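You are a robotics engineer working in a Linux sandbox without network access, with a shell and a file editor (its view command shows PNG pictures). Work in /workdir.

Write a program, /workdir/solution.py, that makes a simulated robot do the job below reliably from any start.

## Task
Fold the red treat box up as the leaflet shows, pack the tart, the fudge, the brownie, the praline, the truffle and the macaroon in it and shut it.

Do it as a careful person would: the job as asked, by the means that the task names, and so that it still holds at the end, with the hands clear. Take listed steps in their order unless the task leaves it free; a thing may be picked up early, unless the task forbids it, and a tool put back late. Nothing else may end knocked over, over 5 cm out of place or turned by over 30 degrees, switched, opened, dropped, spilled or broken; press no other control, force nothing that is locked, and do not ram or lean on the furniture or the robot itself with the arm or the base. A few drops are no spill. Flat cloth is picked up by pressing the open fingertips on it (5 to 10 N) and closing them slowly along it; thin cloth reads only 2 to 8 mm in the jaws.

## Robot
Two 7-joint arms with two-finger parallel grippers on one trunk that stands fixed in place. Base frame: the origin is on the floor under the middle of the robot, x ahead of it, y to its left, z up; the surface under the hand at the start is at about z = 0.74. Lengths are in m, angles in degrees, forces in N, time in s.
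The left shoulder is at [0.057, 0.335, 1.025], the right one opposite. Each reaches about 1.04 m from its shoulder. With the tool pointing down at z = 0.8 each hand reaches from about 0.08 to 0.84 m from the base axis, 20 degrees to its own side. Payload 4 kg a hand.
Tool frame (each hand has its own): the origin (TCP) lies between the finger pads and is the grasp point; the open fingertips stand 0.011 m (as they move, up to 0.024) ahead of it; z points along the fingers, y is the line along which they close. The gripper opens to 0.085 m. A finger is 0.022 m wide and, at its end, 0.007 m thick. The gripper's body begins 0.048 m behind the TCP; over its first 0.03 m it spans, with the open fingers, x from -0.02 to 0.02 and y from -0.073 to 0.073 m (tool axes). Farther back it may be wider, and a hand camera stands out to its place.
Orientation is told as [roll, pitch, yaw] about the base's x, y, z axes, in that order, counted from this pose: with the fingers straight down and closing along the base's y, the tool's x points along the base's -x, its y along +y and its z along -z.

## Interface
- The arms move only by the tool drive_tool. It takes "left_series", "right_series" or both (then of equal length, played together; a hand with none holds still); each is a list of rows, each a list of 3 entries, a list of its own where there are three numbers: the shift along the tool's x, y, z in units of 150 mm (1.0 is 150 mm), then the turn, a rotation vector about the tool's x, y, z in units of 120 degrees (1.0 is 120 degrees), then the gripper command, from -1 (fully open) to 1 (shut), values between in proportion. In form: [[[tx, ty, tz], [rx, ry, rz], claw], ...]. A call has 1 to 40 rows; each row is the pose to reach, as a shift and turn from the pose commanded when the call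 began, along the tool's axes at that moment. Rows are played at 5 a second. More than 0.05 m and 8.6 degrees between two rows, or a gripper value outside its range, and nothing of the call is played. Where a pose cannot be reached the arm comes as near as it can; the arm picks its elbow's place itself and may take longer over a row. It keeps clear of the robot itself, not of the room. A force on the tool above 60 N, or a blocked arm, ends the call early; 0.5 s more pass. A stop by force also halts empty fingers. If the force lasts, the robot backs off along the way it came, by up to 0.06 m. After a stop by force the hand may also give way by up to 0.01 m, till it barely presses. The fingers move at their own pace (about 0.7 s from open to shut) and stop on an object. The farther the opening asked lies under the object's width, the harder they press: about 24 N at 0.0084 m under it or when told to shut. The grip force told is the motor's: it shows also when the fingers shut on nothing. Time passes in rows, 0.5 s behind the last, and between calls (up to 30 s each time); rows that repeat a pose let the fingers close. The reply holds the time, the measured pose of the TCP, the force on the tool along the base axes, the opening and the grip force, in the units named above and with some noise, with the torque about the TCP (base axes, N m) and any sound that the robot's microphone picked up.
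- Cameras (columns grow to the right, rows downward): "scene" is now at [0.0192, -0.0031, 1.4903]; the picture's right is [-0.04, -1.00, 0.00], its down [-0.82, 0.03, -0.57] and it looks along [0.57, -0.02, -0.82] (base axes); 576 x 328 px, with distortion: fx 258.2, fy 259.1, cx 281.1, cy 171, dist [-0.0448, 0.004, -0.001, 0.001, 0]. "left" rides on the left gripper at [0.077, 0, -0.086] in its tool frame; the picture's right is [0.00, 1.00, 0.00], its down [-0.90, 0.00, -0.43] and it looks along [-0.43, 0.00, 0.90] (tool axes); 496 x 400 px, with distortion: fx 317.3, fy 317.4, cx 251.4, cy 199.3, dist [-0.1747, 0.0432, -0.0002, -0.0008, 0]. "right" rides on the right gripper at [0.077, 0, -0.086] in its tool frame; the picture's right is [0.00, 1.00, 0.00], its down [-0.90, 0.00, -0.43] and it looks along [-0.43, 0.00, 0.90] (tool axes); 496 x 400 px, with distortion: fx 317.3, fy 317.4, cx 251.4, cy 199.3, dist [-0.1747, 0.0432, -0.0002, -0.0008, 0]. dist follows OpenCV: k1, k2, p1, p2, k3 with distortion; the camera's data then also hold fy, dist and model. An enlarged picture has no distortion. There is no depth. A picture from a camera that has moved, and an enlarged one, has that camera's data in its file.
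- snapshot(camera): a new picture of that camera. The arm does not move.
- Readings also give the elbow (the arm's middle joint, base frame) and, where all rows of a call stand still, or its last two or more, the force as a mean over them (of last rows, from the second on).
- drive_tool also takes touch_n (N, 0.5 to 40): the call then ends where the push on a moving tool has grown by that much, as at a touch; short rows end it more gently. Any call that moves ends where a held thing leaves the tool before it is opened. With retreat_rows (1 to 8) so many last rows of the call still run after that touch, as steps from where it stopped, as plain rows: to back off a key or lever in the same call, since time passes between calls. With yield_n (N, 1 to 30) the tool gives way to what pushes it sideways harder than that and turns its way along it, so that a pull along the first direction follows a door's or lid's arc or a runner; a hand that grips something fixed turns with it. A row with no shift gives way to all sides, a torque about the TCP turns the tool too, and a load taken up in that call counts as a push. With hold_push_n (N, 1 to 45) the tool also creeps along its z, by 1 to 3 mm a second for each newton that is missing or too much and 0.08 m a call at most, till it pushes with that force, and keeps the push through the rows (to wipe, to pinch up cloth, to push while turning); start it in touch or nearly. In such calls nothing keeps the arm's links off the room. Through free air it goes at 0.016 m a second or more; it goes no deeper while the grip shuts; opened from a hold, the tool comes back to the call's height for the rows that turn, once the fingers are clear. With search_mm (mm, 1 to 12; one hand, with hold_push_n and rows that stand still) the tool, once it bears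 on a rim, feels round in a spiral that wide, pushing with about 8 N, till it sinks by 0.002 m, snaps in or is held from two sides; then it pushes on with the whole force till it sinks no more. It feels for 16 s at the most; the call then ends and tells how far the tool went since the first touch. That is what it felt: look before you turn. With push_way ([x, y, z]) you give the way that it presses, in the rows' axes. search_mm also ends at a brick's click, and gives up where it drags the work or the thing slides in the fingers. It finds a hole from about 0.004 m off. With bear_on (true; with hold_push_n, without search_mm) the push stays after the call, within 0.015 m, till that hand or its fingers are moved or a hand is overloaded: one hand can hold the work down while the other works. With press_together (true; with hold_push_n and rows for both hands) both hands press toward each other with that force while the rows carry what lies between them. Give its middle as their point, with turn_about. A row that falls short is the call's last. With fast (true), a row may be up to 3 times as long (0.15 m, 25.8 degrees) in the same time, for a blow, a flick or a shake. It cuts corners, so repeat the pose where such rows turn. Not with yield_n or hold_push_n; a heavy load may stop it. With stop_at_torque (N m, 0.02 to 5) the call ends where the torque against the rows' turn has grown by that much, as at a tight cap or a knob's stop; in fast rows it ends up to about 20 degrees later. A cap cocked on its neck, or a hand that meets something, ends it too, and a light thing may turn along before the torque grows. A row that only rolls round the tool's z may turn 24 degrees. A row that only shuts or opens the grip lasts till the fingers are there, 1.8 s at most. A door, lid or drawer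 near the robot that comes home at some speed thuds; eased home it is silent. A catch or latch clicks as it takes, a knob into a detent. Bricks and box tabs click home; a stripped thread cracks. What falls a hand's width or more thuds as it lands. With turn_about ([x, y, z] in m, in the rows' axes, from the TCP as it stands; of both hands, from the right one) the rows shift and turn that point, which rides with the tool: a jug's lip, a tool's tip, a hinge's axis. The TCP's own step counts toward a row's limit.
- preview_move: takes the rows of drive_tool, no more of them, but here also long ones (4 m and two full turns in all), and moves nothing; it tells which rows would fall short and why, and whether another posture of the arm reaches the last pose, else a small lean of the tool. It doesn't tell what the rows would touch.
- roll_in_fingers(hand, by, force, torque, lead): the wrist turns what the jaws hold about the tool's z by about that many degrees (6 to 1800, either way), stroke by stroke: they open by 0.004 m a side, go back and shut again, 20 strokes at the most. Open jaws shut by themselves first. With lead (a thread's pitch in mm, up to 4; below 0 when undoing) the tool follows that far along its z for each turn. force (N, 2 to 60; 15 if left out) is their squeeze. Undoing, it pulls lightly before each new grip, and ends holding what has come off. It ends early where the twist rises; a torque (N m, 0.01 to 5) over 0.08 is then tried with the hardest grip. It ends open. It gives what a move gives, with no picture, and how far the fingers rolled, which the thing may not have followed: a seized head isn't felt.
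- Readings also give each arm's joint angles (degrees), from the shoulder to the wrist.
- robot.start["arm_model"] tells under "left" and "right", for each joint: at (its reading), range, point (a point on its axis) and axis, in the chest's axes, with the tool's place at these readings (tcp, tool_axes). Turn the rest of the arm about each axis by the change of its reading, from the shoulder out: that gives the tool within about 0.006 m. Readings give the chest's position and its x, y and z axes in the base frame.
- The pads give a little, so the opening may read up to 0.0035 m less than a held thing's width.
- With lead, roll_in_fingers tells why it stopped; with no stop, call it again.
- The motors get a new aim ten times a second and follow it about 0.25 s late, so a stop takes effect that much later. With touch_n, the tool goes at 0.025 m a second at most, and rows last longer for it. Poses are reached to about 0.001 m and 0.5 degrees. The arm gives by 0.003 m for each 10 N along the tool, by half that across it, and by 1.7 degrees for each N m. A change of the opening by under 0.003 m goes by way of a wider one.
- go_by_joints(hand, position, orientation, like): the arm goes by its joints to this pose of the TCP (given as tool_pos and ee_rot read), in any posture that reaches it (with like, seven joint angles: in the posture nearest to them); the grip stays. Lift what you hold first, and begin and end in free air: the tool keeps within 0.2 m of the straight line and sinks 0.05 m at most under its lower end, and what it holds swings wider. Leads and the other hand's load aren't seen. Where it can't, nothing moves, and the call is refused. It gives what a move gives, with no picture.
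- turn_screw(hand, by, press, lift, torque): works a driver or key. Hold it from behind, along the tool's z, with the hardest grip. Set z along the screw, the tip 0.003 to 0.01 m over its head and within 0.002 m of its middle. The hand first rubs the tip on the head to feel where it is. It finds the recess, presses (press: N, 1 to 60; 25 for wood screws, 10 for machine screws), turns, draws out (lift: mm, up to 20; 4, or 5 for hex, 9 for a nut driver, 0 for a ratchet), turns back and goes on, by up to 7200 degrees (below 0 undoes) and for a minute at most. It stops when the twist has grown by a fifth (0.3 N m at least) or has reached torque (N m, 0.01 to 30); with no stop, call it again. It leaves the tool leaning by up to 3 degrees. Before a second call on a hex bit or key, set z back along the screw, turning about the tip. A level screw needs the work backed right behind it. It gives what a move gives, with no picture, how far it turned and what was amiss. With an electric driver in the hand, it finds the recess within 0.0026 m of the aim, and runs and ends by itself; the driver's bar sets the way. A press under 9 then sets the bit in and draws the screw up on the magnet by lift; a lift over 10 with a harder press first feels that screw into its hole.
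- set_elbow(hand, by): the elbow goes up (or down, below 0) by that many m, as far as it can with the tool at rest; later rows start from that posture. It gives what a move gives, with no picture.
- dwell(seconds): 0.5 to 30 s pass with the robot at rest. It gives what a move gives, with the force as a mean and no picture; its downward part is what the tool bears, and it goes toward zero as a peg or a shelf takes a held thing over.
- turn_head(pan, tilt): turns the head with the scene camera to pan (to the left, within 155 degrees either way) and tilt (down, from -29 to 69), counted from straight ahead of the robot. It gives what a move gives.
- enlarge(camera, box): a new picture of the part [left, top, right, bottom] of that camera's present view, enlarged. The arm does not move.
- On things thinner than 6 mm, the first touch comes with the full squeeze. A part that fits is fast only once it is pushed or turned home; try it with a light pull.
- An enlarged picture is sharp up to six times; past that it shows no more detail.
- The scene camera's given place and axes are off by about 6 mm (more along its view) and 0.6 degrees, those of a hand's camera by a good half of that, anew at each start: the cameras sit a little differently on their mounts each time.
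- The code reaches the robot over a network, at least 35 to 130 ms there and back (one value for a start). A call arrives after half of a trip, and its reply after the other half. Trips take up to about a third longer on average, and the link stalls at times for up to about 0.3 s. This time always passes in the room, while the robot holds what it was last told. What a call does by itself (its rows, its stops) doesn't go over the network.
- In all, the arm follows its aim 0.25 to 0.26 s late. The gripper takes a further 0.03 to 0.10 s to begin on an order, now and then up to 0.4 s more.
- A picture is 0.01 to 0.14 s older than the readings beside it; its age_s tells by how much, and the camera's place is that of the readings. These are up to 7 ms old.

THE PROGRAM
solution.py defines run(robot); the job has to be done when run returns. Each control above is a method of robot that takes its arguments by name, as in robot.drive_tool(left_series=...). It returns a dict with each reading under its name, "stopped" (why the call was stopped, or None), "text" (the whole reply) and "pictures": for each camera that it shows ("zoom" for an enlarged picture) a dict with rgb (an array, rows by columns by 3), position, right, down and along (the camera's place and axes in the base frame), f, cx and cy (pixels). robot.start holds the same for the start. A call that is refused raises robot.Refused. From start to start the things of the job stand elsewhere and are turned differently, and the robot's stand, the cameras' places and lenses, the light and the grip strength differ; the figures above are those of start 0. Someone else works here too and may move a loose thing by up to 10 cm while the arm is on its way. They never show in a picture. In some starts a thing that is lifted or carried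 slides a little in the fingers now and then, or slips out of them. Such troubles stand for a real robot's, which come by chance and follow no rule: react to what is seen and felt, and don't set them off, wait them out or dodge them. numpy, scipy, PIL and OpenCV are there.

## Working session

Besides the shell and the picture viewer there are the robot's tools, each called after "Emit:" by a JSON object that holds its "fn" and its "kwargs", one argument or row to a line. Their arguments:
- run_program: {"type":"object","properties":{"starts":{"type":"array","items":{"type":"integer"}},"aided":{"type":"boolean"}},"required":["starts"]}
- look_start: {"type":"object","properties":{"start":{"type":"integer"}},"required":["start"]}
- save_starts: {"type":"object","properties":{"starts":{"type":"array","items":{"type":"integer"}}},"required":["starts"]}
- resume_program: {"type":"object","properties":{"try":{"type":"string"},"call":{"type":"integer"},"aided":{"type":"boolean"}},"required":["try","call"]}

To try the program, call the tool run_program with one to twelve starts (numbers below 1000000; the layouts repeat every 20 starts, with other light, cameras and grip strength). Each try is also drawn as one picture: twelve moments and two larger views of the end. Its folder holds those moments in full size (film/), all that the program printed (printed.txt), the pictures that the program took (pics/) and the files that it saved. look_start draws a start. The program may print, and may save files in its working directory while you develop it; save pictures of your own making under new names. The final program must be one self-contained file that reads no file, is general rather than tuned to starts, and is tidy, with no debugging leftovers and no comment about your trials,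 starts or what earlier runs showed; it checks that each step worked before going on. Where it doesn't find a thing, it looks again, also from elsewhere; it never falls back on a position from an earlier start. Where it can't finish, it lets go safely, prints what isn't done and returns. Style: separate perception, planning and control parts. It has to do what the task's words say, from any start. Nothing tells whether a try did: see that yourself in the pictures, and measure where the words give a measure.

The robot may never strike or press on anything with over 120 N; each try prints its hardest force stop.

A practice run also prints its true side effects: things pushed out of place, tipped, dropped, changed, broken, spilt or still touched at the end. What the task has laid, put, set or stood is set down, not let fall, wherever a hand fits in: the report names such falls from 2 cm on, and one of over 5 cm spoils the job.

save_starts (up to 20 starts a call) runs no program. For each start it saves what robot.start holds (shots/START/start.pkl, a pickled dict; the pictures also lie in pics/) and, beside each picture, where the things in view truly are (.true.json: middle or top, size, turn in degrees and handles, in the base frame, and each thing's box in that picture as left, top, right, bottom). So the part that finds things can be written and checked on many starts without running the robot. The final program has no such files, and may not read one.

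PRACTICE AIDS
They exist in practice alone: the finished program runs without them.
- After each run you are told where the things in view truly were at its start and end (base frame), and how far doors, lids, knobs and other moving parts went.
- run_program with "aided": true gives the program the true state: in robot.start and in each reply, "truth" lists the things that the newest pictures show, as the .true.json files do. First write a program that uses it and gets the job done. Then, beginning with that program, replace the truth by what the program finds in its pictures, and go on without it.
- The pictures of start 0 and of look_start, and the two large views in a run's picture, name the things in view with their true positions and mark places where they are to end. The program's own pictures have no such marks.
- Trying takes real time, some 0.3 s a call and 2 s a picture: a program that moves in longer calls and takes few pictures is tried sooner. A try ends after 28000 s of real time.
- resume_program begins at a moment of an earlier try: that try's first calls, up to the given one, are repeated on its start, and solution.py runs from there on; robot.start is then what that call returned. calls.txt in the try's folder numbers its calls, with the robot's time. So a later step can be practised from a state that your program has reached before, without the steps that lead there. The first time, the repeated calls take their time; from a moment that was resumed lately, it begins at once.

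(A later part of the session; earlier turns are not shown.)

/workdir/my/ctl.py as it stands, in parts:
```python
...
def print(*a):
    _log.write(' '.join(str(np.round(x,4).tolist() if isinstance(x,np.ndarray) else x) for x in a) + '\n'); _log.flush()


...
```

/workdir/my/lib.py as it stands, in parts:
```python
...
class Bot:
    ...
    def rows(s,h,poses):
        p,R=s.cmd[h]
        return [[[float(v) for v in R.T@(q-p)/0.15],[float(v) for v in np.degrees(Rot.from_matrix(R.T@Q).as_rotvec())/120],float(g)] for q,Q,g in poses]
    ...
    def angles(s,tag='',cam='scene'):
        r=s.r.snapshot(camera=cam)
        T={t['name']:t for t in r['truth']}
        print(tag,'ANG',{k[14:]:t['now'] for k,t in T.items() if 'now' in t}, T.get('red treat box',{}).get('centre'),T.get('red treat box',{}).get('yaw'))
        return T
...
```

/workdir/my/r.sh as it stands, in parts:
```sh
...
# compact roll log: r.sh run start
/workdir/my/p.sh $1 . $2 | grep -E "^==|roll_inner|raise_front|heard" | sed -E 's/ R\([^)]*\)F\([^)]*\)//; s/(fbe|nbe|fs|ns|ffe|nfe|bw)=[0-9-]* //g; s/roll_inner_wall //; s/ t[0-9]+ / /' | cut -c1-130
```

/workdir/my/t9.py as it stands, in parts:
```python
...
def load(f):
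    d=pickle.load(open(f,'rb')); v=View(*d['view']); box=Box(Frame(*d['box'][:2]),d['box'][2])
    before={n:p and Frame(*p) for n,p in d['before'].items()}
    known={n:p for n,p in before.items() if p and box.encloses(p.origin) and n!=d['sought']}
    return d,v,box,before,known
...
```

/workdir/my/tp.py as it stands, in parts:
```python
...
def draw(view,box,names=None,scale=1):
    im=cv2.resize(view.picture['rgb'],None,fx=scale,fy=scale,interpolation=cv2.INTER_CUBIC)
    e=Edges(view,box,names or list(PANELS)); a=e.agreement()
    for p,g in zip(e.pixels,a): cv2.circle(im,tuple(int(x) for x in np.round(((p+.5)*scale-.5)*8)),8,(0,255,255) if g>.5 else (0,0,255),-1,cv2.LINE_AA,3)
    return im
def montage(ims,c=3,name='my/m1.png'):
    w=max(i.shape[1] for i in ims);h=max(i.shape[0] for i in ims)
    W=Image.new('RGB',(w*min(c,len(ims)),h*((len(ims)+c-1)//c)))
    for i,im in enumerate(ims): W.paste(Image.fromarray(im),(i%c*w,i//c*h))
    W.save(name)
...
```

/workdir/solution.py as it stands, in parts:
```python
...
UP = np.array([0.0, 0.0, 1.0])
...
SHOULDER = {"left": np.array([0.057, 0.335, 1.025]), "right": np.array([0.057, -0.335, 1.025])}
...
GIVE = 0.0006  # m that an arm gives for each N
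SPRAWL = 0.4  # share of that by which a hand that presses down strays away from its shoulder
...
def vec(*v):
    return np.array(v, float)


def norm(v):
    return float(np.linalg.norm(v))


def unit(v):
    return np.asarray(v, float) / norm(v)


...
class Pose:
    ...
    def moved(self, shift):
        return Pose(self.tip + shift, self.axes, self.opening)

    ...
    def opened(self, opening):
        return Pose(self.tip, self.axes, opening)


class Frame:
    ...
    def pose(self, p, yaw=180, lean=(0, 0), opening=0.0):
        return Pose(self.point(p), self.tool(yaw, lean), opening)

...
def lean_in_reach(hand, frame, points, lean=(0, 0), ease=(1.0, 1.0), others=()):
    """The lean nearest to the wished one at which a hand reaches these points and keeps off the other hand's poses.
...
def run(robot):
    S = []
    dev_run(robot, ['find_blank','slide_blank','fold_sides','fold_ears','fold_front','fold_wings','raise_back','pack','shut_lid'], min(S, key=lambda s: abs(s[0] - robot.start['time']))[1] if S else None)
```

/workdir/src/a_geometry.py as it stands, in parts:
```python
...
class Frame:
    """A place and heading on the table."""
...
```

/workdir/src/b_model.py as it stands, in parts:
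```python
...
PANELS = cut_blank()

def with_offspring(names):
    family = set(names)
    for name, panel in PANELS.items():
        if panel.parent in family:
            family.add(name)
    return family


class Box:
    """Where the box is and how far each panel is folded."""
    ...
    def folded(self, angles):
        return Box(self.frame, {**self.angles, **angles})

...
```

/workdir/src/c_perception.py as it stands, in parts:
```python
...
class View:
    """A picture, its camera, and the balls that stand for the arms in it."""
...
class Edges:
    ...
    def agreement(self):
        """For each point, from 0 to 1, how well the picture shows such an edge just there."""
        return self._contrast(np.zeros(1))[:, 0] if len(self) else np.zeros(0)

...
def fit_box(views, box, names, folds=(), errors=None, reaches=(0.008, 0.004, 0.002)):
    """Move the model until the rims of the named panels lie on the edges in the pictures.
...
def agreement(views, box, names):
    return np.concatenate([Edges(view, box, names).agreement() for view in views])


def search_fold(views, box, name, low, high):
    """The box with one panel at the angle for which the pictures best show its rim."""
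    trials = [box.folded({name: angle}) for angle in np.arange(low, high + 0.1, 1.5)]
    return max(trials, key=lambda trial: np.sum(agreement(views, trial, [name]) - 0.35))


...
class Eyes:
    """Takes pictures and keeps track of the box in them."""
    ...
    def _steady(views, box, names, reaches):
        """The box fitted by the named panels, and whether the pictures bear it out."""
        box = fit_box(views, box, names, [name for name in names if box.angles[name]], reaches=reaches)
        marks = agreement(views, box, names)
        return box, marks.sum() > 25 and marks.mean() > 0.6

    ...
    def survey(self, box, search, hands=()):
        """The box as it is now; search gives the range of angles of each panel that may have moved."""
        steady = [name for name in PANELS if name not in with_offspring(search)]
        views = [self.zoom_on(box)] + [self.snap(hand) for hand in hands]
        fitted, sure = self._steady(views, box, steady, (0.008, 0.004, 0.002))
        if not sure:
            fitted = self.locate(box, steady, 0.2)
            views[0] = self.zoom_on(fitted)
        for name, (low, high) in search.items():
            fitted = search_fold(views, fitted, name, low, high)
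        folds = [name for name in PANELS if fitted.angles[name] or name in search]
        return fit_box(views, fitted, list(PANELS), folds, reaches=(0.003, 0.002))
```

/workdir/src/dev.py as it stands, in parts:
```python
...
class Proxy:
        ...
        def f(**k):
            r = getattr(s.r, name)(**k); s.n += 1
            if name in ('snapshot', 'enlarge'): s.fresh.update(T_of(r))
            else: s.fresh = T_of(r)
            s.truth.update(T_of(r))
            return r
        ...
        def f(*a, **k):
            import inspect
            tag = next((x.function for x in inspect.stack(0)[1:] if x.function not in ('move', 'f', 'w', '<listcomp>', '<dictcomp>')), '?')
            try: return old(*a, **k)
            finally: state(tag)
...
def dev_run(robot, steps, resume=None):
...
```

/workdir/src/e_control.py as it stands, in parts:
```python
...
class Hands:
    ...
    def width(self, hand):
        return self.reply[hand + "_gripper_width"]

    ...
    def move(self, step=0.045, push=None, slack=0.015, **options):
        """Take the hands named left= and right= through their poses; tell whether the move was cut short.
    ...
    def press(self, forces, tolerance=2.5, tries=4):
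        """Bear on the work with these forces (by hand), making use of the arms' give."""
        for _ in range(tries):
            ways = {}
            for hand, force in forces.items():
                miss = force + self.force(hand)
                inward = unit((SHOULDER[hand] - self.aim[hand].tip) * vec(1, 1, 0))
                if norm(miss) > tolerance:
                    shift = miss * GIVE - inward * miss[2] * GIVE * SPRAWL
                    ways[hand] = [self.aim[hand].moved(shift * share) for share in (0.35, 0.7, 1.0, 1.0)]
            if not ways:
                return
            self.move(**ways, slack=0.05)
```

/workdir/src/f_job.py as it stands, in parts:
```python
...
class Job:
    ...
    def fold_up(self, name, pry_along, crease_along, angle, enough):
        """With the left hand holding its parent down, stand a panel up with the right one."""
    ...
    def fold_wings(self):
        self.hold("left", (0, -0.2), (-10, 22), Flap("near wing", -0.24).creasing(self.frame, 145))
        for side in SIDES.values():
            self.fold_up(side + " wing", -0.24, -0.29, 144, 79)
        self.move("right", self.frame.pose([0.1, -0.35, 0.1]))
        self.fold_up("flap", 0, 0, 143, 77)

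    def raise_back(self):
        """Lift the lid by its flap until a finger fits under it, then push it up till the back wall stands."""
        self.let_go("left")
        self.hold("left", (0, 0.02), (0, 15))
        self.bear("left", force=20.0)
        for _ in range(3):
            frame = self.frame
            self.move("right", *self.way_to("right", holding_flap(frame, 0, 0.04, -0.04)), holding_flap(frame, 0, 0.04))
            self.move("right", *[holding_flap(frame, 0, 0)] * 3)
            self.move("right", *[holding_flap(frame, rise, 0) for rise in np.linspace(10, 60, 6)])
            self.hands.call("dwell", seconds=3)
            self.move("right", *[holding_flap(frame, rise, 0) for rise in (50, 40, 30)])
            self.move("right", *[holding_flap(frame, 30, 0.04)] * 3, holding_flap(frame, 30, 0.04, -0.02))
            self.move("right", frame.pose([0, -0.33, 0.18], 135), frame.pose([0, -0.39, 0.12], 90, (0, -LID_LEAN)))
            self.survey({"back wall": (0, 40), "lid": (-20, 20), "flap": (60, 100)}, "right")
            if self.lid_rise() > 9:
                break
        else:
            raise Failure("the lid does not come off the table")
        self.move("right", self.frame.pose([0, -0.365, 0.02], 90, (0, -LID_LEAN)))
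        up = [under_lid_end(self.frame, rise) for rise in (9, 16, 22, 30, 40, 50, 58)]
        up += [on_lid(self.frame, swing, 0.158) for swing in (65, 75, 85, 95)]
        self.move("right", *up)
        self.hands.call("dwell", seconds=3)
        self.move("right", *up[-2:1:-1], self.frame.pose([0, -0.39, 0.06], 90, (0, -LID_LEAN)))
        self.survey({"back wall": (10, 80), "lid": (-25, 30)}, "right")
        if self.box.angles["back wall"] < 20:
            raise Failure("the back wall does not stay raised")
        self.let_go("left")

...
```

```bash
cd /workdir && sed -n '/STEP raise_back/,$p' runs/047_start9/log.txt | sed -E 's/(fbe|nbe|ffe|nfe|fw|iw|wt|fs|ns)=[^ ]* //g; s/raise_back/rb/' | cut -c1-170 | head -32; echo; sed -n '/STEP raise_back/,/STEP pack/p' runs/047_start12/log.txt | sed -E 's/(fbe|nbe|ffe|nfe|fw|iw|wt|fs|ns)=[^ ]* //g; s/raise_back/rb/' | cut -c1-170 | tail -14
```

```text
STEP rb #204 t304 at 453,-123,740 -0.8 J 44,62,-24,72,32,21,-77 -37,32,-17,106,12,44,-78
  press #205 t306 L(-0,-199,5)F(1,-0,10) R(-1,-386,87)F(0,1,0) | fwg=84 flap=83 nwg=84 box(-2,1,-0)
  press #206 t308 L(-0,-199,5)F(1,1,5) R(-1,-386,87)F(-0,-1,1) | fwg=84 flap=83 nwg=84 box(-2,1,-0)
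  press #207 t309 L(-0,-199,6)F(-1,2,3) R(-1,-386,87)F(0,0,0) | fwg=84 flap=83 nwg=84 box(-2,1,-0)
  let_go #208 t310 L(-2,-197,89)F(1,0,0) R(-1,-386,87)F(0,0,-0) | fwg=84 flap=83 nwg=84 box(-2,1,-0)
  hold #209 t312 L(1,20,92)F(0,1,0) R(-1,-386,86)F(0,0,-0) | flap=83 box(-2,1,-0)
SV21 #211 moved(-0,-0,0.1) err(-2,1,-0.3) fwg=84? flap=85 nwg=84? ag 0.89/385 pics 2 cpu 0.4
  hold #212 t314 L(-0,19,3)F(-1,1,3) R(-1,-385,87)F(0,-0,-0) | flap=83 box(-2,1,-0)
  press #213 t315 L(-0,19,3)F(-1,-1,18) R(-1,-385,87)F(0,1,0) | flap=83 box(-2,1,-0)
  bear #214 t316 L(-0,19,3)F(0,0,18) R(-1,-385,87)F(-0,-1,-0) | flap=83 box(-2,1,-0)
  rb #215 t320 L(-0,19,2)F(-1,0,19) R(-1,-338,25)F(-0,0,-0)w40.5g0 | flap=83 box(-2,1,-0)
  rb #216 t322 L(-0,19,2)F(-1,-1,20) R(0,-337,23)F(0,2,0)w2.6g22 | flap=81 box(-2,1,-0)
  rb #217 t325 L(0,18,3)F(1,-1,19) R(1,-201,222)F(-1,1,-2)w3.1g22 | flap=71 box(-1,1,-0)
  rb #218 t328 L(0,18,2)F(-0,-1,20) R(1,-202,222)F(-1,-0,-2)w3.1g22 | flap=71 box(-1,1,1)
  rb #219 t330 L(-0,18,2)F(-0,0,20) R(0,-295,142)F(2,-1,2)w3.1g22 | flap=77 box(-1,1,-0)
  rb #220 t331 L(-0,18,2)F(-1,-1,20) R(-2,-276,182)F(-0,-0,-0)w40.2g0 | flap=78 box(-1,1,-0)
  rb #221 t335 L(-0,18,2)F(-0,-0,20) R(1,-391,119)F(1,0,0) | flap=78 box(-1,1,-0)
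SV22 #223 moved(0,-1,-0.1) err(-1,2,-0.2) bw=13? fwg=84? flap=78 lid=-20? nwg=83? ag 0.35/424 pics 2 cpu 0.8
  rb #224 t339 L(-0,19,2)F(-0,0,19) R(-1,-338,22)F(-0,-1,1)w40.6g0 | flap=133 box(-1,2,-0)
  rb #225 t340 L(-0,19,2)F(-0,0,20) R(1,-338,22)F(-0,-1,0) | flap=103 box(-1,2,-0)
  rb #226 t344 L(-0,19,2)F(-0,1,21) R(-0,-198,223)F(0,0,-0) | box(-1,2,-0)
  rb #227 t347 L(-0,19,2)F(-1,-1,20) R(-0,-199,222)F(0,0,0) | box(-1,2,-0)
  rb #228 t349 L(-0,19,2)F(-1,1,20) R(1,-296,140)F(-0,-0,-0) | flap=83 box(-1,2,-0)
  rb #229 t350 L(-0,19,2)F(-1,1,20) R(-1,-278,182)F(-1,0,-1)w40.0g0 | box(-1,2,-0)
  rb #230 t354 L(-0,19,2)F(-0,-0,20) R(-0,-390,118)F(-0,0,-0) | flap=83 box(-1,2,-0)
SV23 #232 moved(0,0,-0.1) err(-1,2,-0.1) bw=4? fwg=84? flap=62/83 lid=-20? nwg=83? ag 0.41/399 pics 2 cpu 1.0
  rb #233 t358 L(-0,19,2)F(-1,-1,20) R(0,-337,23)F(-0,-0,-1)w40.1g0 | flap=83 box(-1,2,-0)
  rb #234 t360 L(-0,19,3)F(-0,-0,20) R(0,-334,22)F(-1,7,0)w2.8g21 | flap=78 box(-1,1,-0)
  rb #235 t362 L(-0,16,3)F(-1,-4,20) R(-1,-202,219)F(-0,2,-7)w2.8g22 | flap=67 box(-1,-3,-0)
  rb #236 t366 L(-0,16,3)F(-1,-3,21) R(-1,-202,219)F(1,3,-8)w2.8g22 | flap=67 box(-1,-3,-0)
  rb #237 t368 L(0,16,3)F(-1,-3,20) R(1,-292,144)F(-1,8,-5)w2.8g22 | flap=71 box(-1,-3,-0)
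  rb #238 t370 L(0,16,3)F(-0,-3,20) R(1,-282,181)F(0,-0,-0)w39.9g0 | flap=72 box(-1,-3,-0)

  rb #246 t398 L(-2,19,3)F(0,-2,20) R(-0,-200,220)F(-0,0,-3)w3.2g20 | flap=68 box(-0,-1,-1)
  rb #247 t402 L(-2,19,3)F(0,-2,20) R(-0,-199,220)F(1,0,-0)w2.9g20 | flap=68 box(-0,-1,-1)
  rb #248 t404 L(-2,19,3)F(1,-1,20) R(0,-293,142)F(-2,1,-2)w2.9g20 | flap=73 box(-0,-1,0)
  rb #249 t405 L(-2,19,3)F(0,-2,19) R(-1,-281,182)F(0,0,-0)w40.2g0 | flap=74 box(-0,-1,0)
  rb #250 t408 L(-2,19,3)F(1,-0,20) R(1,-391,119)F(0,0,1) | flap=74 box(-0,-1,0)
SV24 #252 moved(0,-1,-0.0) err(-0,-0,0.3) bw=17? fwg=84? flap=75 lid=-1? nwg=85? ag 0.89/342 pics 2 cpu 0.8
  rb #253 t410 L(-2,20,3)F(0,-1,20) R(-2,-364,21)F(-0,0,0) | flap=74 box(-0,-0,0)
  rb #254 t414 L(-2,20,3)F(1,-1,20) R(1,-93,214)F(0,-0,0) | flap=74 lid=9 box(-0,-0,0)
  rb #255 t418 L(-2,20,3)F(0,-1,20) R(1,-93,215)F(0,0,0) | flap=74 lid=9 box(-0,-0,0)
  rb #256 t420 L(-2,20,3)F(1,-0,20) R(3,-389,58)F(0,0,-0) | flap=74 box(-0,1,0)
SV25 #258 moved(-0,0,-0.0) err(-0,1,0.4) bw=31? fwg=84? flap=75 lid=1? nwg=85? ag 0.92/300 pics 2 cpu 0.8
  press #259 t422 L(-2,21,3)F(-1,0,3) R(3,-389,58)F(0,0,0) | flap=74 box(-0,1,0)
  let_go #260 t424 L(-3,21,91)F(0,0,-0) R(4,-389,58)F(0,-1,-0) | flap=74 box(-0,1,0)
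STEP pack #260 t424 at 520,-65,740 -0.4 J 6,53,-50,81,34,52,-58 -38,52,-7,82,-25,69,-43
```

```bash
cd /workdir && grep -E "^STEP" runs/047_start16/log.txt; sed -n '/STEP fold_wings/,$p' runs/047_start16/log.txt | sed -E 's/(fbe|nbe|ffe|nfe|fw|iw|wt|fs|ns)=[^ ]* //g' | cut -c1-260 | tail -22; for s in 0 7 9 12 19; do grep -E "^STEP (fold_front|fold_wings|raise_back)" runs/047_start$s/log.txt; done
```

```text
STEP find_blank #0 t0 at 500,-150,740 0.0 J -9,30,-44,81,20,78,145 -6,34,-44,81,24,74,140
STEP slide_blank #14 t25 at 562,-219,740 -18.1 J 35,61,-15,36,13,81,-44 -8,41,2,106,-2,33,12
STEP fold_sides #42 t62 at 507,-268,740 -0.4 J 33,41,-16,81,12,47,-51 -41,34,-10,93,-9,52,38
STEP fold_ears #87 t128 at 507,-268,740 -0.4 J 33,57,-21,80,10,20,-49 -2,48,-7,72,6,61,-6
STEP fold_front #124 t183 at 508,-268,740 -0.5 J 42,47,-23,77,13,49,-64 -38,52,-38,104,16,36,-2
STEP fold_wings #160 t239 at 535,-193,740 -0.6 J 70,46,19,94,48,27,-98 -52,33,-34,106,24,49,6
STEP fold_wings #160 t239 at 535,-193,740 -0.6 J 70,46,19,94,48,27,-98 -52,33,-34,106,24,49,6
  hold #161 t241 L(-0,-200,88)F(-0,0,1) R(-101,-340,100)F(1,0,0) | box(-1,1,-0)
SV14 #163 moved(0,0,-0.4) err(-1,0,-0.1) ag 0.75/308 pics 2 cpu 0.4
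  hold #164 t243 L(1,-200,7)F(-0,-0,0) R(-99,-341,100)F(0,0,0) | box(-1,0,-0)
  press #165 t244 L(-2,-198,6)F(2,-3,9) R(-99,-341,100)F(0,-0,0) | box(-2,1,-0)
  press #166 t246 L(-2,-198,5)F(6,-2,18) R(-99,-341,100)F(0,-0,-1) | box(-2,1,-0)
  press #167 t247 L(-2,-198,5)F(6,-1,21) R(-98,-341,100)F(0,1,-0) | box(-2,1,-0)
  press #168 t249 L(-3,-198,7)F(-1,0,2) R(-98,-341,100)F(0,0,0) | box(-3,1,-0) stops so far: 1 stopped in row 4 (left hand): the arm was blocked (hand on something outside); the commanded pose is now the measured one
FAIL Failure('stopped in row 4 (left hand): the arm was blocked (hand on something outside); the commanded pose is now the measured one') press:1043 <- bear:1108 <- fold_up:1212 <- fold_wings:1341 <- dev_run:1612 J 49,72,-20,44,20,33,-63 -52,33,-34,106,24,49,6
STEP fold_front #111 t173 at 522,-196,740 -0.6 J 36,42,-21,88,9,43,-57 -28,52,-37,103,15,33,-10
STEP fold_wings #145 t227 at 524,-102,740 -1.0 J 61,38,12,110,76,24,-122 -42,28,-33,115,22,44,-5
STEP raise_back #204 t320 at 525,-101,740 -1.2 J 36,66,-32,65,34,28,-69 -22,36,-5,96,4,49,-76
STEP fold_front #99 t151 at 394,-156,740 0.9 J 50,29,-12,110,1,30,-62 -33,49,-47,127,44,19,-43
STEP fold_wings #136 t206 at 393,-156,740 0.9 J 80,38,10,113,66,36,-131 -85,33,-69,128,43,48,-11
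STEP raise_back #194 t295 at 393,-156,740 0.9 J 52,61,-21,72,37,22,-90 -53,30,-29,111,21,44,-78
STEP fold_front #109 t159 at 450,-168,740 -0.0 J 46,33,-11,102,-2,35,-53 -32,50,-45,117,32,25,-30
STEP fold_wings #145 t214 at 453,-122,740 -0.4 J 76,38,19,115,70,25,-127 -64,29,-54,124,34,44,-12
STEP raise_back #204 t304 at 453,-123,740 -0.8 J 44,62,-24,72,32,21,-77 -37,32,-17,106,12,44,-78
STEP fold_front #115 t176 at 517,-168,740 -0.3 J 38,38,-14,93,1,40,-49 -26,52,-38,104,17,32,-15
STEP fold_wings #153 t239 at 518,-62,740 -0.3 J 60,36,13,118,91,22,-136 -37,27,-36,116,22,44,-12
STEP raise_back #211 t331 at 520,-62,740 -0.7 J 30,64,-36,74,46,24,-78 -20,35,-8,98,6,48,-81
STEP fold_front #106 t168 at 431,-180,740 0.2 J 41,34,-22,103,10,35,-66 -34,49,-44,121,30,23,-27
STEP fold_wings #142 t226 at 431,-148,740 0.1 J 73,38,8,112,70,34,-128 -71,28,-54,124,33,43,-4
STEP raise_back #198 t320 at 431,-149,740 -0.3 J 47,63,-26,69,38,24,-84 -40,31,-15,107,12,44,-72
```

```bash
cd /workdir && ls my; cat my/t6.py; ls runs/047_start9/*.pkl | wc -l
```

```text
blank.png
c1.py
cal.pkl
ctl.py
e1.py
e2.py
e3.py
e4.py
e5.py
geo.py
lib.py
m1.png
m2.png
mk.sh
o1.py
p.sh
q.sh
r.sh
r1.py
r2.py
r3.py
r4.py
r5.py
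r6.py
r7.py
steps.py
t1.py
t10.py
t11.py
t2.py
t3.py
t4.py
t5.py
t6.py
t7.py
t8.py
t9.py
tp.py
tp2.py
tp3.py
v.py
__name__='x'
exec(open('my/tp.py').read())
import json; np.set_printoptions(suppress=True,linewidth=200)
F={n:[] for n in TREATS}; tiles=[]
for s in range(20):
    st=pickle.load(open(f'shots/{s}/start.pkl','rb'))
    T=T_of(json.load(open(f'shots/{s}/pics/000_scene.true.json'))['things']); b=T['box']
    sv=View('scene',st['pictures']['scene'],[],np.zeros(6))
    box=Box(Frame([*b['centre'][:2],.74],b['yaw']%360-180)); tb=Table(sv,box)
    for cam in ('scene','left'):
        T=T_of(json.load(open(f'shots/{s}/pics/000_{cam}.true.json'))['things'])
        v=View(cam,st['pictures'][cam],[],np.zeros(6)); t=time.time()
        blobs=find_blobs(v,box,tb,vec(.52,.08),.42,{}); got=name_blobs(blobs,dict.fromkeys(TREATS),box); t=time.time()-t
        out=[]
        for n in TREATS:
            c=np.array(T[n]['centre']) if n in T else vec(9,9,9); near=[q for q in blobs if norm((q.middle-c)[:2])<.025]
            if near:
                q=min(near,key=lambda q:q.as_treat(TREATS[n],box)[0]); m,f=q.as_treat(TREATS[n],box); F[n].append([*q.tint,q.area,m,wrap(f.yaw-T[n]['yaw'],90 if n=='brownie' else 180),cam=='left'])
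            if n in got and norm((got[n].origin-c)[:2])>.025: out.append(n+' WRONG')
            elif n in T and not near: out.append(n+' unseen')
            elif n in T and n not in got: out.append(n+' unnamed')
        extra=[(np.round(q.middle[:2],2).tolist(),round(min(q.as_treat(t,box)[0] for t in TREATS.values()),1)) for q in blobs if min(norm((q.middle-np.array(T[n]['centre']))[:2]) for n in TREATS if n in T)>.025]
        extra=[e for e in extra if e[1]<5.5]
        if (out or extra) and len(sys.argv)>1: print(s,cam,out,extra,round(t,1))
for n,f in F.items():
    f=np.array(f)
    for k in (0,1): g=f[f[:,-1]==k]; print(n,k,len(g),np.round(np.median(g,0)[:6],2),np.round(g.std(0)[:6],2),'max misfit',g[:,4].max().round(1))
24
```

```bash
cd /workdir && cat my/tp.py; echo ----; cat my/tp2.py; echo ----; cat my/tp3.py; echo ---; cat my/t9.py
```

```text
import pickle,sys,time
exec(open('src/a_geometry.py').read()+open('src/b_model.py').read()+open('src/c_perception.py').read())
from PIL import Image
def T_of(t): return {x['name'].replace('red treat box ','').replace('red treat ',''):x for x in t}
def draw(view,box,names=None,scale=1):
    im=cv2.resize(view.picture['rgb'],None,fx=scale,fy=scale,interpolation=cv2.INTER_CUBIC)
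    e=Edges(view,box,names or list(PANELS)); a=e.agreement()
    for p,g in zip(e.pixels,a): cv2.circle(im,tuple(int(x) for x in np.round(((p+.5)*scale-.5)*8)),8,(0,255,255) if g>.5 else (0,0,255),-1,cv2.LINE_AA,3)
    return im
def montage(ims,c=3,name='my/m1.png'):
    w=max(i.shape[1] for i in ims);h=max(i.shape[0] for i in ims)
    W=Image.new('RGB',(w*min(c,len(ims)),h*((len(ims)+c-1)//c)))
    for i,im in enumerate(ims): W.paste(Image.fromarray(im),(i%c*w,i//c*h))
    W.save(name)
if __name__=='__main__':
    allv=[]
    for s in (0,7):
        data=pickle.load(open(f'runs/038_start{s}/views.pkl','rb'))
        b=T_of(data[0][2])['box']; true=Frame([*b['centre'][:2],.74],b['yaw']%360-180)
        views=[View(c,p,[],np.zeros(6)) for c,p,t,tp in data[1:]]
        errors={}; t=time.time()
        box=fit_box(views,Box(true),list(PANELS),errors=errors,reaches=(.02,.012,.008,.004,.002,.002))
        print(s,round(time.time()-t,1),np.round(true.local(box.frame.origin)*1000,1),round(box.frame.yaw-true.yaw,2))
        for c,e in errors.items(): print('  ',c,np.round(e[:3]*1000,1),np.round(e[3:],2))
        for v in views:
            e=Edges(v,box,list(PANELS)); n=len(e); a=e.agreement().mean(); e.find(.003); m=e.misses(box); print('    ',v.camera,n,len(e),round(a,2),np.round([np.median(m),np.median(np.abs(m))],2))
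        allv.append((views,box))
    pickle.dump([([(v.camera,v.picture,v.eye,v.axes) for v in vs],(b.frame.origin,b.frame.yaw)) for vs,b in allv],open('my/cal.pkl','wb'))
    montage([draw(v,allv[0][1]) for v in allv[0][0][:6]])
----
import sys; sys.argv=['x']; __name__='x'
exec(open('my/tp.py').read())
import collections
acc=collections.defaultdict(list); ims=[]
for vs,(o,yaw) in pickle.load(open('my/cal.pkl','rb')):
    box=Box(Frame(o,yaw)); views=[]
    for c,p,eye,ax in vs:
        v=View(c,p,[],np.zeros(6)); v.eye,v.axes=eye,ax; views.append(v)
    for v in views[1:]:
        e=Edges(v,box,list(PANELS)).find(.004); m=e.misses(box)*e.pixel_size*1000
        for n,f,x in zip(e.owner,e.flat,m):
            P=PANELS[n]; k=np.argmin(np.abs(P.normals[:-2]@f-P.offsets[:-2])); acc[(n,k,round(f[2]*1000))].append(x)
    if not ims:
      for (xr,yr),v in ((((-.16,.16),(.05,.225)),views[1]),(((-.16,.16),(-.40,-.12)),views[2])):
        res=.0004
        xs=np.arange(*xr,res); ys=np.arange(*yr,res)
        P=np.stack([*np.meshgrid(xs,ys),np.full((len(ys),len(xs)),.003)],-1)
        im=np.ascontiguousarray(sample(v.picture['rgb'],v.project(box.frame.point(P))))
        for n,p in PANELS.items(): cv2.polylines(im,[np.round((p.corners[:,:2]-[xr[0],yr[0]])/res*8).astype(np.int32)],True,(0,255,255),1,cv2.LINE_AA,3)
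        ims.append(im)
for k,v in sorted(acc.items()):
    P=PANELS[k[0]]
    if len(v)>8: print(k,np.round(P.corners[k[1],:2]*1000),np.round(P.runs[k[1],:2]*1000),len(v),round(np.median(v),2),round(np.std(v),2))
montage(ims)
----
__name__='x'
exec(open('my/tp.py').read())
ims=[]
for s in range(20):
    st=pickle.load(open(f'shots/{s}/start.pkl','rb'))
    import json; b=T_of(json.load(open(f'shots/{s}/pics/000_scene.true.json'))['things'])['box']
    v=View('scene',st['pictures']['scene'],[],np.zeros(6)); t=time.time()
    box=find_box(v,Box(Frame((.5,-.15,.74),0)),.35); t1=time.time()-t
    box=fit_box([v],box,list(PANELS),reaches=(.016,.008))
    T=Table(v,box)
    print(s,round(t1,1),np.round((box.frame.origin-b['centre'])[:2]*1000),round(wrap(box.frame.yaw-b['yaw']+180),1),agreement([v],box,list(PANELS)).mean().round(2))
    im=T.plan.rgb.copy(); im[~T.top]*=.45; im[T.top&~T.free]=im[T.top&~T.free]*.5+[0,0,127]
    ims.append(np.ascontiguousarray(im[::-1,::-1]).astype(np.uint8))
montage(ims,4)
---
__name__='x'
exec(open('my/tp.py').read())
np.set_printoptions(suppress=True,linewidth=200)
class TB(Table):
    def __init__(s,top):
        s.top=top; s.plan=Plan.__new__(Plan); s.plan.low=vec(.1,-.95); s.plan.pixel=.005
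import os; V=os.environ.get("V")
def load(f):
    d=pickle.load(open(f,'rb')); v=View(*d['view']); box=Box(Frame(*d['box'][:2]),d['box'][2])
    before={n:p and Frame(*p) for n,p in d['before'].items()}
    known={n:p for n,p in before.items() if p and box.encloses(p.origin) and n!=d['sought']}
    return d,v,box,before,known
def show(f):
    d,v,box,before,known=load(f)
    blobs=find_blobs(v,box,TB(d['top']),d['middle'],d['reach'],known)
    im=v.picture['rgb'].copy()
    for b in blobs:
        o=b.outline[:,0]/1000; o=np.c_[o,np.full(len(o),b.plan.height)]
        cv2.polylines(im,[np.round(v.project(o)).astype(np.int32)],True,(0,255,255),1)
        if V: print(f[-8:],np.round(b.middle[:2],3),b.tint.round(2),' '.join(f'{n[:4]} {b.as_treat(t,box)[0]:.1f}' for n,t in TREATS.items()))
    got=name_blobs(blobs,{n:p for n,p in before.items() if n not in known},box)
    print(f[-8:],d['sought'],' '.join(f"{n[:4]}{np.round((p.origin-d['truth'][n]['centre'])[:2]*1000)}"+('' if TREATS[n].is_round else f"{wrap(p.yaw-d['truth'][n]['yaw'],90):.0f}") for n,p in got.items()))
    for n,t in TREATS.items():
        if n in d['truth']:
            T=d['truth'][n]; c=Frame(vec(*T['centre'])-UP*t.height/2,T['yaw']).point(t.shape)
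            cv2.polylines(im,[cv2.convexHull(np.round(v.project(c)).astype(np.int32))],True,(255,0,255),1)
    for *m,r in v.arms:
        q=(np.array(m)-v.eye)@v.axes
        if q[2]>.02: cv2.circle(im,tuple(int(x) for x in v.project(np.array(m))),int(r/q[2]*v.focal[0]),(0,0,255),1)
    return im
if len(sys.argv)>2 and sys.argv[0].endswith('t9.py'):
    montage([show(f'runs/{sys.argv[1]}/tr{int(k):02d}.pkl') for k in sys.argv[2:]],2)
```

```bash
cd /workdir && cat > my/t12.py <<'E'
__name__='x'
exec(open('my/tp.py').read())
def loadsv(f):
    d=pickle.load(open(f,'rb')); views=[View(*v) for v in d['views']]
    mk=lambda b: b and Box(Frame(*b[:2]),b[2])
    return d,views,mk(d['box']),mk(d['new'])
if len(sys.argv)>2 and sys.argv[0].endswith('t12.py'):
    ims=[]
    for k in sys.argv[2:]:
        d,views,box,new=loadsv(f'runs/{sys.argv[1]}/sv{int(k):02d}.pkl')
        ims+=[draw(v,new or box) for v in views]
    montage(ims,2)
E
python3 my/t12.py 047_start9 22
```

```text
(no output)
```

View /workdir/my/m1.png

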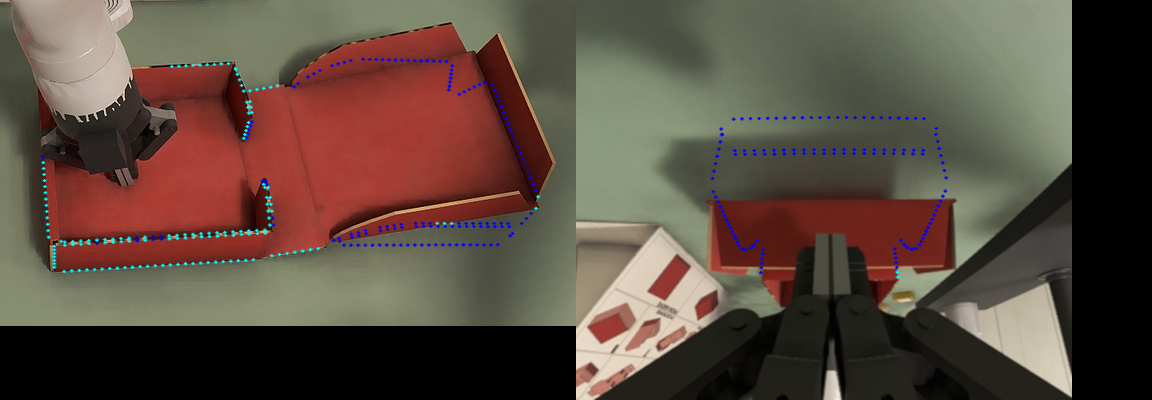

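```bash
cd /workdir && python3 - <<'E'
import re
p='src/b_model.py'; s=open(p).read()
s=s.replace('''def with_offspring(names):
    family = set(names)
    for name, panel in PANELS.items():
        if panel.parent in family:
            family.add(name)
    return family
''','''def with_offspring(names, apart=()):
    """The named panels and all that they carry, but for those that are set apart and their offspring."""
    family = list(names)
    for name, panel in PANELS.items():
        if panel.parent in family and name not in (*family, *apart):
            family.append(name)
    return family
''')
open(p,'w').write(s)
p='src/c_perception.py'; s=open(p).read()
s=s.replace('''def search_fold(views, box, name, low, high):
    """The box with one panel at the angle for which the pictures best show its rim."""
    trials = [box.folded({name: angle}) for angle in np.arange(low, high + 0.1, 1.5)]
    return max(trials, key=lambda trial: np.sum(agreement(views, trial, [name]) - 0.35))
''','''def search_fold(views, box, family, low, high):
    """The box with the first of these panels at the angle for which the pictures best show their rims."""
    step = min(1.5, np.degrees(0.0025 / PANELS[family[0]].length))
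    trials = [box.folded({family[0]: angle}) for angle in np.arange(low, high + 0.1, step)]
    return max(trials, key=lambda trial: np.sum(agreement(views, trial, family) - 0.35))
''')
s=s.replace('''            fitted = search_fold(views, fitted, name, low, high)
        folds = [name for name in PANELS if fitted.angles[name] or name in search]
        return fit_box(views, fitted, list(PANELS), folds, reaches=(0.003, 0.002))''','''            fitted = search_fold(views, fitted, with_offspring([name], search), low, high)
        folds = [name for name in PANELS if fitted.angles[name] or name in search]
        return fit_box(views, fitted, list(PANELS), folds, reaches=(0.003, 0.003, 0.002))''')
open(p,'w').write(s)
E
cat > my/t13.py <<'E'
import sys; A=sys.argv[1:]; sys.argv=['x']
exec(open('my/t12.py').read())
import glob,multiprocessing as mp
def one(f):
    d,views,box,new=loadsv(f); search=d['search']
    if not search or not new or len(views)>2: return
    t=time.process_time()
    steady=[n for n in PANELS if n not in with_offspring(search)]
    fitted,sure=Eyes._steady(views,box,steady,(.008,.004,.002))
    for name,(lo,hi) in search.items(): fitted=search_fold(views,fitted,with_offspring([name],search),lo,hi)
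    folds=[n for n in PANELS if fitted.angles[n] or n in search]
    b=fit_box(views,fitted,list(PANELS),folds,reaches=(.003,.003,.002)); t=time.process_time()-t
    T=d['truth']; fam=with_offspring(search)
    a0,a1=(agreement(views,x,fam).mean() for x in (new,b))
    bad=[f"{n} {new.angles[n]:.0f}->{b.angles[n]:.0f}/{T[n]['now'] if n in T else np.nan:.0f}" for n in search if abs(new.angles[n]-b.angles[n])>3 or (n in T and abs(T[n]['now']-b.angles[n])>4)]
    if bad or a1<.6: return f"{f[9:]} ag {a0:.2f}->{a1:.2f} t{t:.1f} {bad}"
if 1:
    fs=sorted(glob.glob(f'runs/{A[0]}_start*/sv*.pkl'))
    import __main__; one.__module__='__main__'; __main__.one=one
    with mp.Pool(8) as p:
        r=[x for x in p.map(one,fs) if x]
    print(len(fs),len(r)); print('\n'.join(r))
E
nproc; OMP_NUM_THREADS=1 timeout 550 python3 my/t13.py 047
```

```text
2
234 25
start0/sv10.pkl ag 0.47->0.47 t1.2 []
start0/sv11.pkl ag 0.44->0.44 t0.6 []
start1/sv02.pkl ag 0.52->0.87 t0.5 ['near side 41->16/17']
start1/sv10.pkl ag 0.55->0.54 t1.3 []
start1/sv11.pkl ag 0.53->0.53 t0.6 []
start1/sv12.pkl ag 0.97->0.97 t0.7 ['wall top -1->-1/3']
start12/sv02.pkl ag 0.58->0.94 t0.5 ['near side 11->15/17']
start12/sv22.pkl ag 0.06->0.94 t1.5 ['lid -21->-1/nan', 'flap 83->78/78']
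start15/sv03.pkl ag 0.59->0.58 t1.3 []
start16/sv09.pkl ag 0.55->0.55 t1.4 []
start18/sv10.pkl ag 0.47->0.47 t1.3 []
start18/sv11.pkl ag 0.46->0.47 t0.6 []
start18/sv12.pkl ag 0.98->0.98 t0.8 ['wall top 0->0/4', 'inner wall 20->20/16']
start19/sv03.pkl ag 0.81->0.81 t1.2 ['near back ear -24->-24/-34']
start19/sv19.pkl ag 0.60->0.60 t0.7 ['flap 13->13/18']
start4/sv11.pkl ag 0.59->0.58 t0.5 []
start7/sv12.pkl ag 0.94->0.94 t0.7 ['wall top -0->-0/4']
start9/sv02.pkl ag 0.52->0.86 t0.5 ['near side 25->17/16']
start9/sv10.pkl ag 0.58->0.58 t1.4 []
start9/sv11.pkl ag 0.58->0.58 t0.6 []
start9/sv12.pkl ag 0.98->0.98 t0.7 ['wall top -1->-1/4']
start9/sv19.pkl ag 0.58->0.58 t0.7 ['flap 14->14/19']
start9/sv22.pkl ag 0.06->0.88 t1.3 ['lid -20->1/nan']
start9/sv23.pkl ag 0.10->0.90 t1.6 ['lid -20->-2/nan', 'flap 62->84/83']
start9/sv24.pkl ag 0.07->0.87 t1.5 ['lid -20->-1/nan', 'flap 100->73/72']
```

```bash
cd /workdir && cat > src/mk.sh <<'E'
#!/bin/bash
# usage: mk.sh "python list of steps" [step run_dir[@call]...]
cd /workdir
cat src/a_*.py src/b_*.py src/c_*.py src/d_*.py src/e_*.py src/f_*.py src/dev.py > solution.py
[ -f my/extra.py ] && cat my/extra.py >> solution.py
steps=$1; step=$2; shift; shift; S=""
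for a in "$@"; do
  d=${a%@*}; st=$step; [[ $d == *:* ]] && st=${d#*:} && d=${d%:*}
  R=$(grep "'step': '$st'" runs/$d/states.txt | head -1); n=$(echo $R | grep -o "'n': [0-9]*" | cut -c6-)
  if [[ $a == *@* ]]; then n=${a#*@}; R="dict($R, n=$n, aim={})"; fi
  t=$(awk -v n=$n '$1==n{print $2}' runs/$d/calls.txt); echo "resume $d call $n t $t"; S="$S ($t, $R),"
done
printf "\n\ndef run(robot):\n    S = [%s]\n    dev_run(robot, $steps, min(S, key=lambda s: abs(s[0] - robot.start['time']))[1] if S else None)\n" "$S" >> solution.py
python3 -m py_compile solution.py
E
python3 - <<'E'
p='src/e_control.py'; s=open(p).read()
s=s.replace('''                miss = force + self.force(hand)
                inward = unit((SHOULDER[hand] - self.aim[hand].tip) * vec(1, 1, 0))
                if norm(miss) > tolerance:
                    shift = miss * GIVE - inward * miss[2] * GIVE * SPRAWL
                    ways[hand] = [self.aim[hand].moved(shift * share) for share in (0.35, 0.7, 1.0, 1.0)]
            if not ways:
                return
            self.move(**ways, slack=0.05)
''','''                miss = force + self.force(hand)
                if norm(miss) > tolerance:
                    shift = self._against_sprawl(hand, miss) * GIVE
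                    ways[hand] = [self.aim[hand].moved(shift * share) for share in (0.35, 0.7, 1.0, 1.0)]
            if not ways:
                return
            self.move(**ways, slack=0.05)

    def weigh_down(self, hand, force, rows, **options):
        """Let the robot keep up a downward push for some rows."""
        self.move(**{hand: [self.aim[hand]] * rows}, push=unit(self._against_sprawl(hand, -UP)) * force, **options)

    def _against_sprawl(self, hand, force):
        """The way to steer a hand so that it gives this force."""
        return force - unit((SHOULDER[hand] - self.aim[hand].tip) * vec(1, 1, 0)) * force[2] * SPRAWL
''')
open(p,'w').write(s)
p='src/f_job.py'; s=open(p).read()
s=s.replace('''self.fold_up(side + " wing", -0.24, -0.29, 144, 79)''','''self.fold_up(side + " wing", -0.24, -0.29, 154, 86)''')
open(p,'w').write(s)
E
cat > my/extra.py <<'E'
def x_press(J):
    hands, frame = J.hands, J.frame
    along = lean_in_reach("left", frame, [0, 0.085, 0.01], ease=(1.0, 0.01))[0]
    loose = hands.width("left") - 0.0015
    palm_on_wall = frame.pose([0, 0.0915, 0.024], lean=(-40, 0), opening=loose)
    J.move("left", *[hands.aim["left"].opened(loose)] * 3, frame.pose([0, 0.0915, 0.016], lean=(min(along, -15), 0), opening=loose), palm_on_wall, palm_on_wall, slack=0.03)
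    for force in (20, 30, 38, 45, 45):
        if hands.clicks < 2:
            hands.weigh_down("left", force, 6)
    hands.press({"left": np.zeros(3)})
E
grep -n "roll_inner_wall #" runs/047_start15/log.txt runs/047_start4/log.txt runs/047_start2/log.txt | grep "w9" | sed -E 's/ R\([^)]*\)F\([^)]*\)//; s/(fbe|nbe|fs|ns|ffe|nfe|bw)=[0-9-]* //g' | cut -c1-150
src/mk.sh "[x_press]" fold_front 047_start18@137 047_start1@137
```

```text
runs/047_start15/log.txt:124:  roll_inner_wall #144 t222 L(0,94,13)F(-0,10,8)w9.2g22 | fw=90 iw=110 wt=70 box(-2,0,-0)
runs/047_start15/log.txt:125:  roll_inner_wall #145 t224 L(1,95,15)F(4,5,-5)w9.2g45 | fw=90 iw=108 wt=72 box(-2,1,1)
runs/047_start15/log.txt:126:  roll_inner_wall #146 t225 L(1,94,13)F(-6,18,29)w9.2g45 | fw=90 iw=108 wt=72 box(-2,1,1)
runs/047_start15/log.txt:127:  roll_inner_wall #147 t227 L(1,94,13)F(-8,19,40)w9.2g44 | fw=90 iw=106 wt=74 box(-2,1,1)
runs/047_start15/log.txt:128:  roll_inner_wall #147 t227 L(1,94,13)F(-8,19,40)w9.2g44 | fw=90 iw=106 wt=74 box(-2,1,1)
runs/047_start4/log.txt:114:  roll_inner_wall #132 t198 L(-0,95,9)F(-4,4,-6)w9.0g38 | fw=90 iw=122 wt=57 box(1,1,-1)
runs/047_start4/log.txt:115:  roll_inner_wall #133 t200 L(1,94,22)F(2,2,-12)w9.4g38 | fw=90 iw=121 wt=59 box(1,1,-1)
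runs/047_start4/log.txt:116:  roll_inner_wall #134 t201 L(1,95,13)F(-13,14,29)w9.3g37 | fw=90 iw=120 wt=60 box(1,1,-1)
runs/047_start4/log.txt:117:  roll_inner_wall #135 t203 L(2,95,13)F(-17,17,40)w9.3g38 | fw=90 iw=119 wt=61 box(1,1,-1)
runs/047_start4/log.txt:118:  roll_inner_wall #135 t203 L(2,95,13)F(-17,17,40)w9.3g38 | fw=90 iw=119 wt=61 box(1,1,-1)
runs/047_start2/log.txt:128:  roll_inner_wall #157 t232 L(-0,93,9)F(1,4,-2)w9.0g20 | fw=90 iw=121 wt=59 box(-0,0,0)
runs/047_start2/log.txt:129:  roll_inner_wall #158 t234 L(-0,93,20)F(1,4,-6)w9.0g20 | fw=90 iw=120 wt=60 box(-0,0,0)
runs/047_start2/log.txt:130:  roll_inner_wall #159 t236 L(0,94,13)F(-7,12,29)w9.0g20 | fw=90 iw=119 wt=61 box(-0,0,0)
runs/047_start2/log.txt:131:  roll_inner_wall #160 t238 L(0,93,11)F(-8,13,38)w9.7g20 | fw=90 iw=111 wt=69 box(-0,0,0)
runs/047_start2/log.txt:132:  roll_inner_wall #160 t238 L(0,93,11)F(-8,13,38)w9.7g20 | fw=90 iw=111 wt=69 box(-0,0,0)
resume 047_start18 call 137 t 216.4
resume 047_start1 call 137 t 214.2
```

Emit:
{"fn": "resume_program", "kwargs": {
  "try": "047_start18",
  "call": 137,
  "aided": true
}}

```text
start 18: the program ran to its end; ended at 231 s after 8 calls; force stops 0; side effects: treats is still touched; treats front is still touched; treats roll is still touched; treats inner is still touched; picture: runs/048_start18/film.png
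truly, at the start (base frame, m): red treat box middle [0.605, -0.155, 0.741], turned -173.0 degrees; tart middle [0.768, 0.087, 0.749], turned 4.0 degrees; red treat box inside top [0.605, -0.157, 0.743], turned -173.0 degrees; fudge middle [0.638, 0.176, 0.749], turned 63.0 degrees; brownie middle [0.629, 0.271, 0.749], turned 29.0 degrees; praline middle [0.463, 0.261, 0.748], turned 153.0 degrees; truffle middle [0.567, 0.155, 0.753], turned -159.0 degrees; macaroon middle [0.485, 0.104, 0.752], turned 45.0 degrees; red treat box right front ear middle [0.472, -0.048, 0.741], turned to -0.0 degrees (shut 90.0, open 0.0); red treat box right side middle [0.487, -0.17, 0.741], turned to 0.0 degrees (shut 90.0, open 0.0); red treat box front wall middle [0.59, -0.032, 0.741], turned to -0.0 degrees (shut 90.0, open 0.0); red treat box wall top middle [0.586, -0.001, 0.741], turned to -0.0 degrees (shut 90.0, open 0.0); red treat box inner wall middle [0.582, 0.029, 0.741], turned to -0.0 degrees (shut 90.0, open 0.0); red treat box right back ear middle [0.503, -0.291, 0.741], turned to 0.0 degrees (shut 90.0, open 0.0); red treat box back wall middle [0.621, -0.278, 0.741], turned to -0.0 degrees (shut 90.0, open 0.0); red treat box left front ear middle [0.708, -0.018, 0.741], turned to -0.0 degrees (shut 90.0, open 0.0)
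truly, at the end (base frame, m): red treat box middle [0.529, -0.165, 0.741], turned -180.0 degrees; tart middle [0.768, 0.087, 0.749], turned 4.0 degrees; red treat box inside top [0.529, -0.166, 0.743], turned -180.0 degrees; fudge middle [0.638, 0.176, 0.749], turned 63.0 degrees; brownie middle [0.629, 0.271, 0.749], turned 29.0 degrees; praline middle [0.463, 0.261, 0.748], turned 153.0 degrees; truffle middle [0.567, 0.155, 0.753], turned -159.0 degrees; macaroon middle [0.485, 0.104, 0.752], turned 45.0 degrees; red treat box front wall middle [0.529, -0.068, 0.769], turned to 89.7 degrees (shut 90.0, open 0.0); red treat box inner wall middle [0.529, -0.074, 0.77], turned to 99.5 degrees (shut 90.0, open 0.0); red treat box wall top middle [0.529, -0.071, 0.797], turned to 80.9 degrees (shut 90.0, open 0.0); red treat box right front ear middle [0.467, -0.071, 0.769], turned to 89.6 degrees (shut 90.0, open 0.0); red treat box back wall middle [0.529, -0.289, 0.742], turned to 0.3 degrees (shut 90.0, open 0.0); red treat box left back ear middle [0.591, -0.261, 0.769], turned to 84.3 degrees (shut 90.0, open 0.0); red treat box right back ear middle [0.467, -0.261, 0.769], turned to 83.5 degrees (shut 90.0, open 0.0); red treat box left front ear middle [0.591, -0.071, 0.769], turned to 89.6 degrees (shut 90.0, open 0.0)
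truly, parts that move: red treat box right front ear turns from 90 (shut) to 0 (open) degrees: -0 at the start, -64.6 to 158.7 on the way, 89.6 at the end; red treat box right side turns from 90 (shut) to 0 (open) degrees: 0 at the start, 0 to 157.4 on the way, 89.9 at the end; red treat box front wall turns from 90 (shut) to 0 (open) degrees: -0 at the start, -0 to 90.6 on the way, 89.7 at the end; red treat box wall top turns from 90 (shut) to 0 (open) degrees: -0 at the start, -0.3 to 80.9 on the way, 80.9 at the end; red treat box inner wall turns from 90 (shut) to 0 (open) degrees: -0 at the start, -0 to 135.3 on the way, 99.5 at the end; red treat box right back ear turns from 90 (shut) to 0 (open) degrees: 0 at the start, -64.6 to 162.6 on the way, 83.5 at the end; red treat box back wall turns from 90 (shut) to 0 (open) degrees: -0 at the start, -0 to 1.4 on the way, 0.3 at the end; red treat box left front ear turns from 90 (shut) to 0 (open) degrees: -0 at the start, -72.7 to 159.1 on the way, 89.6 at the end
```

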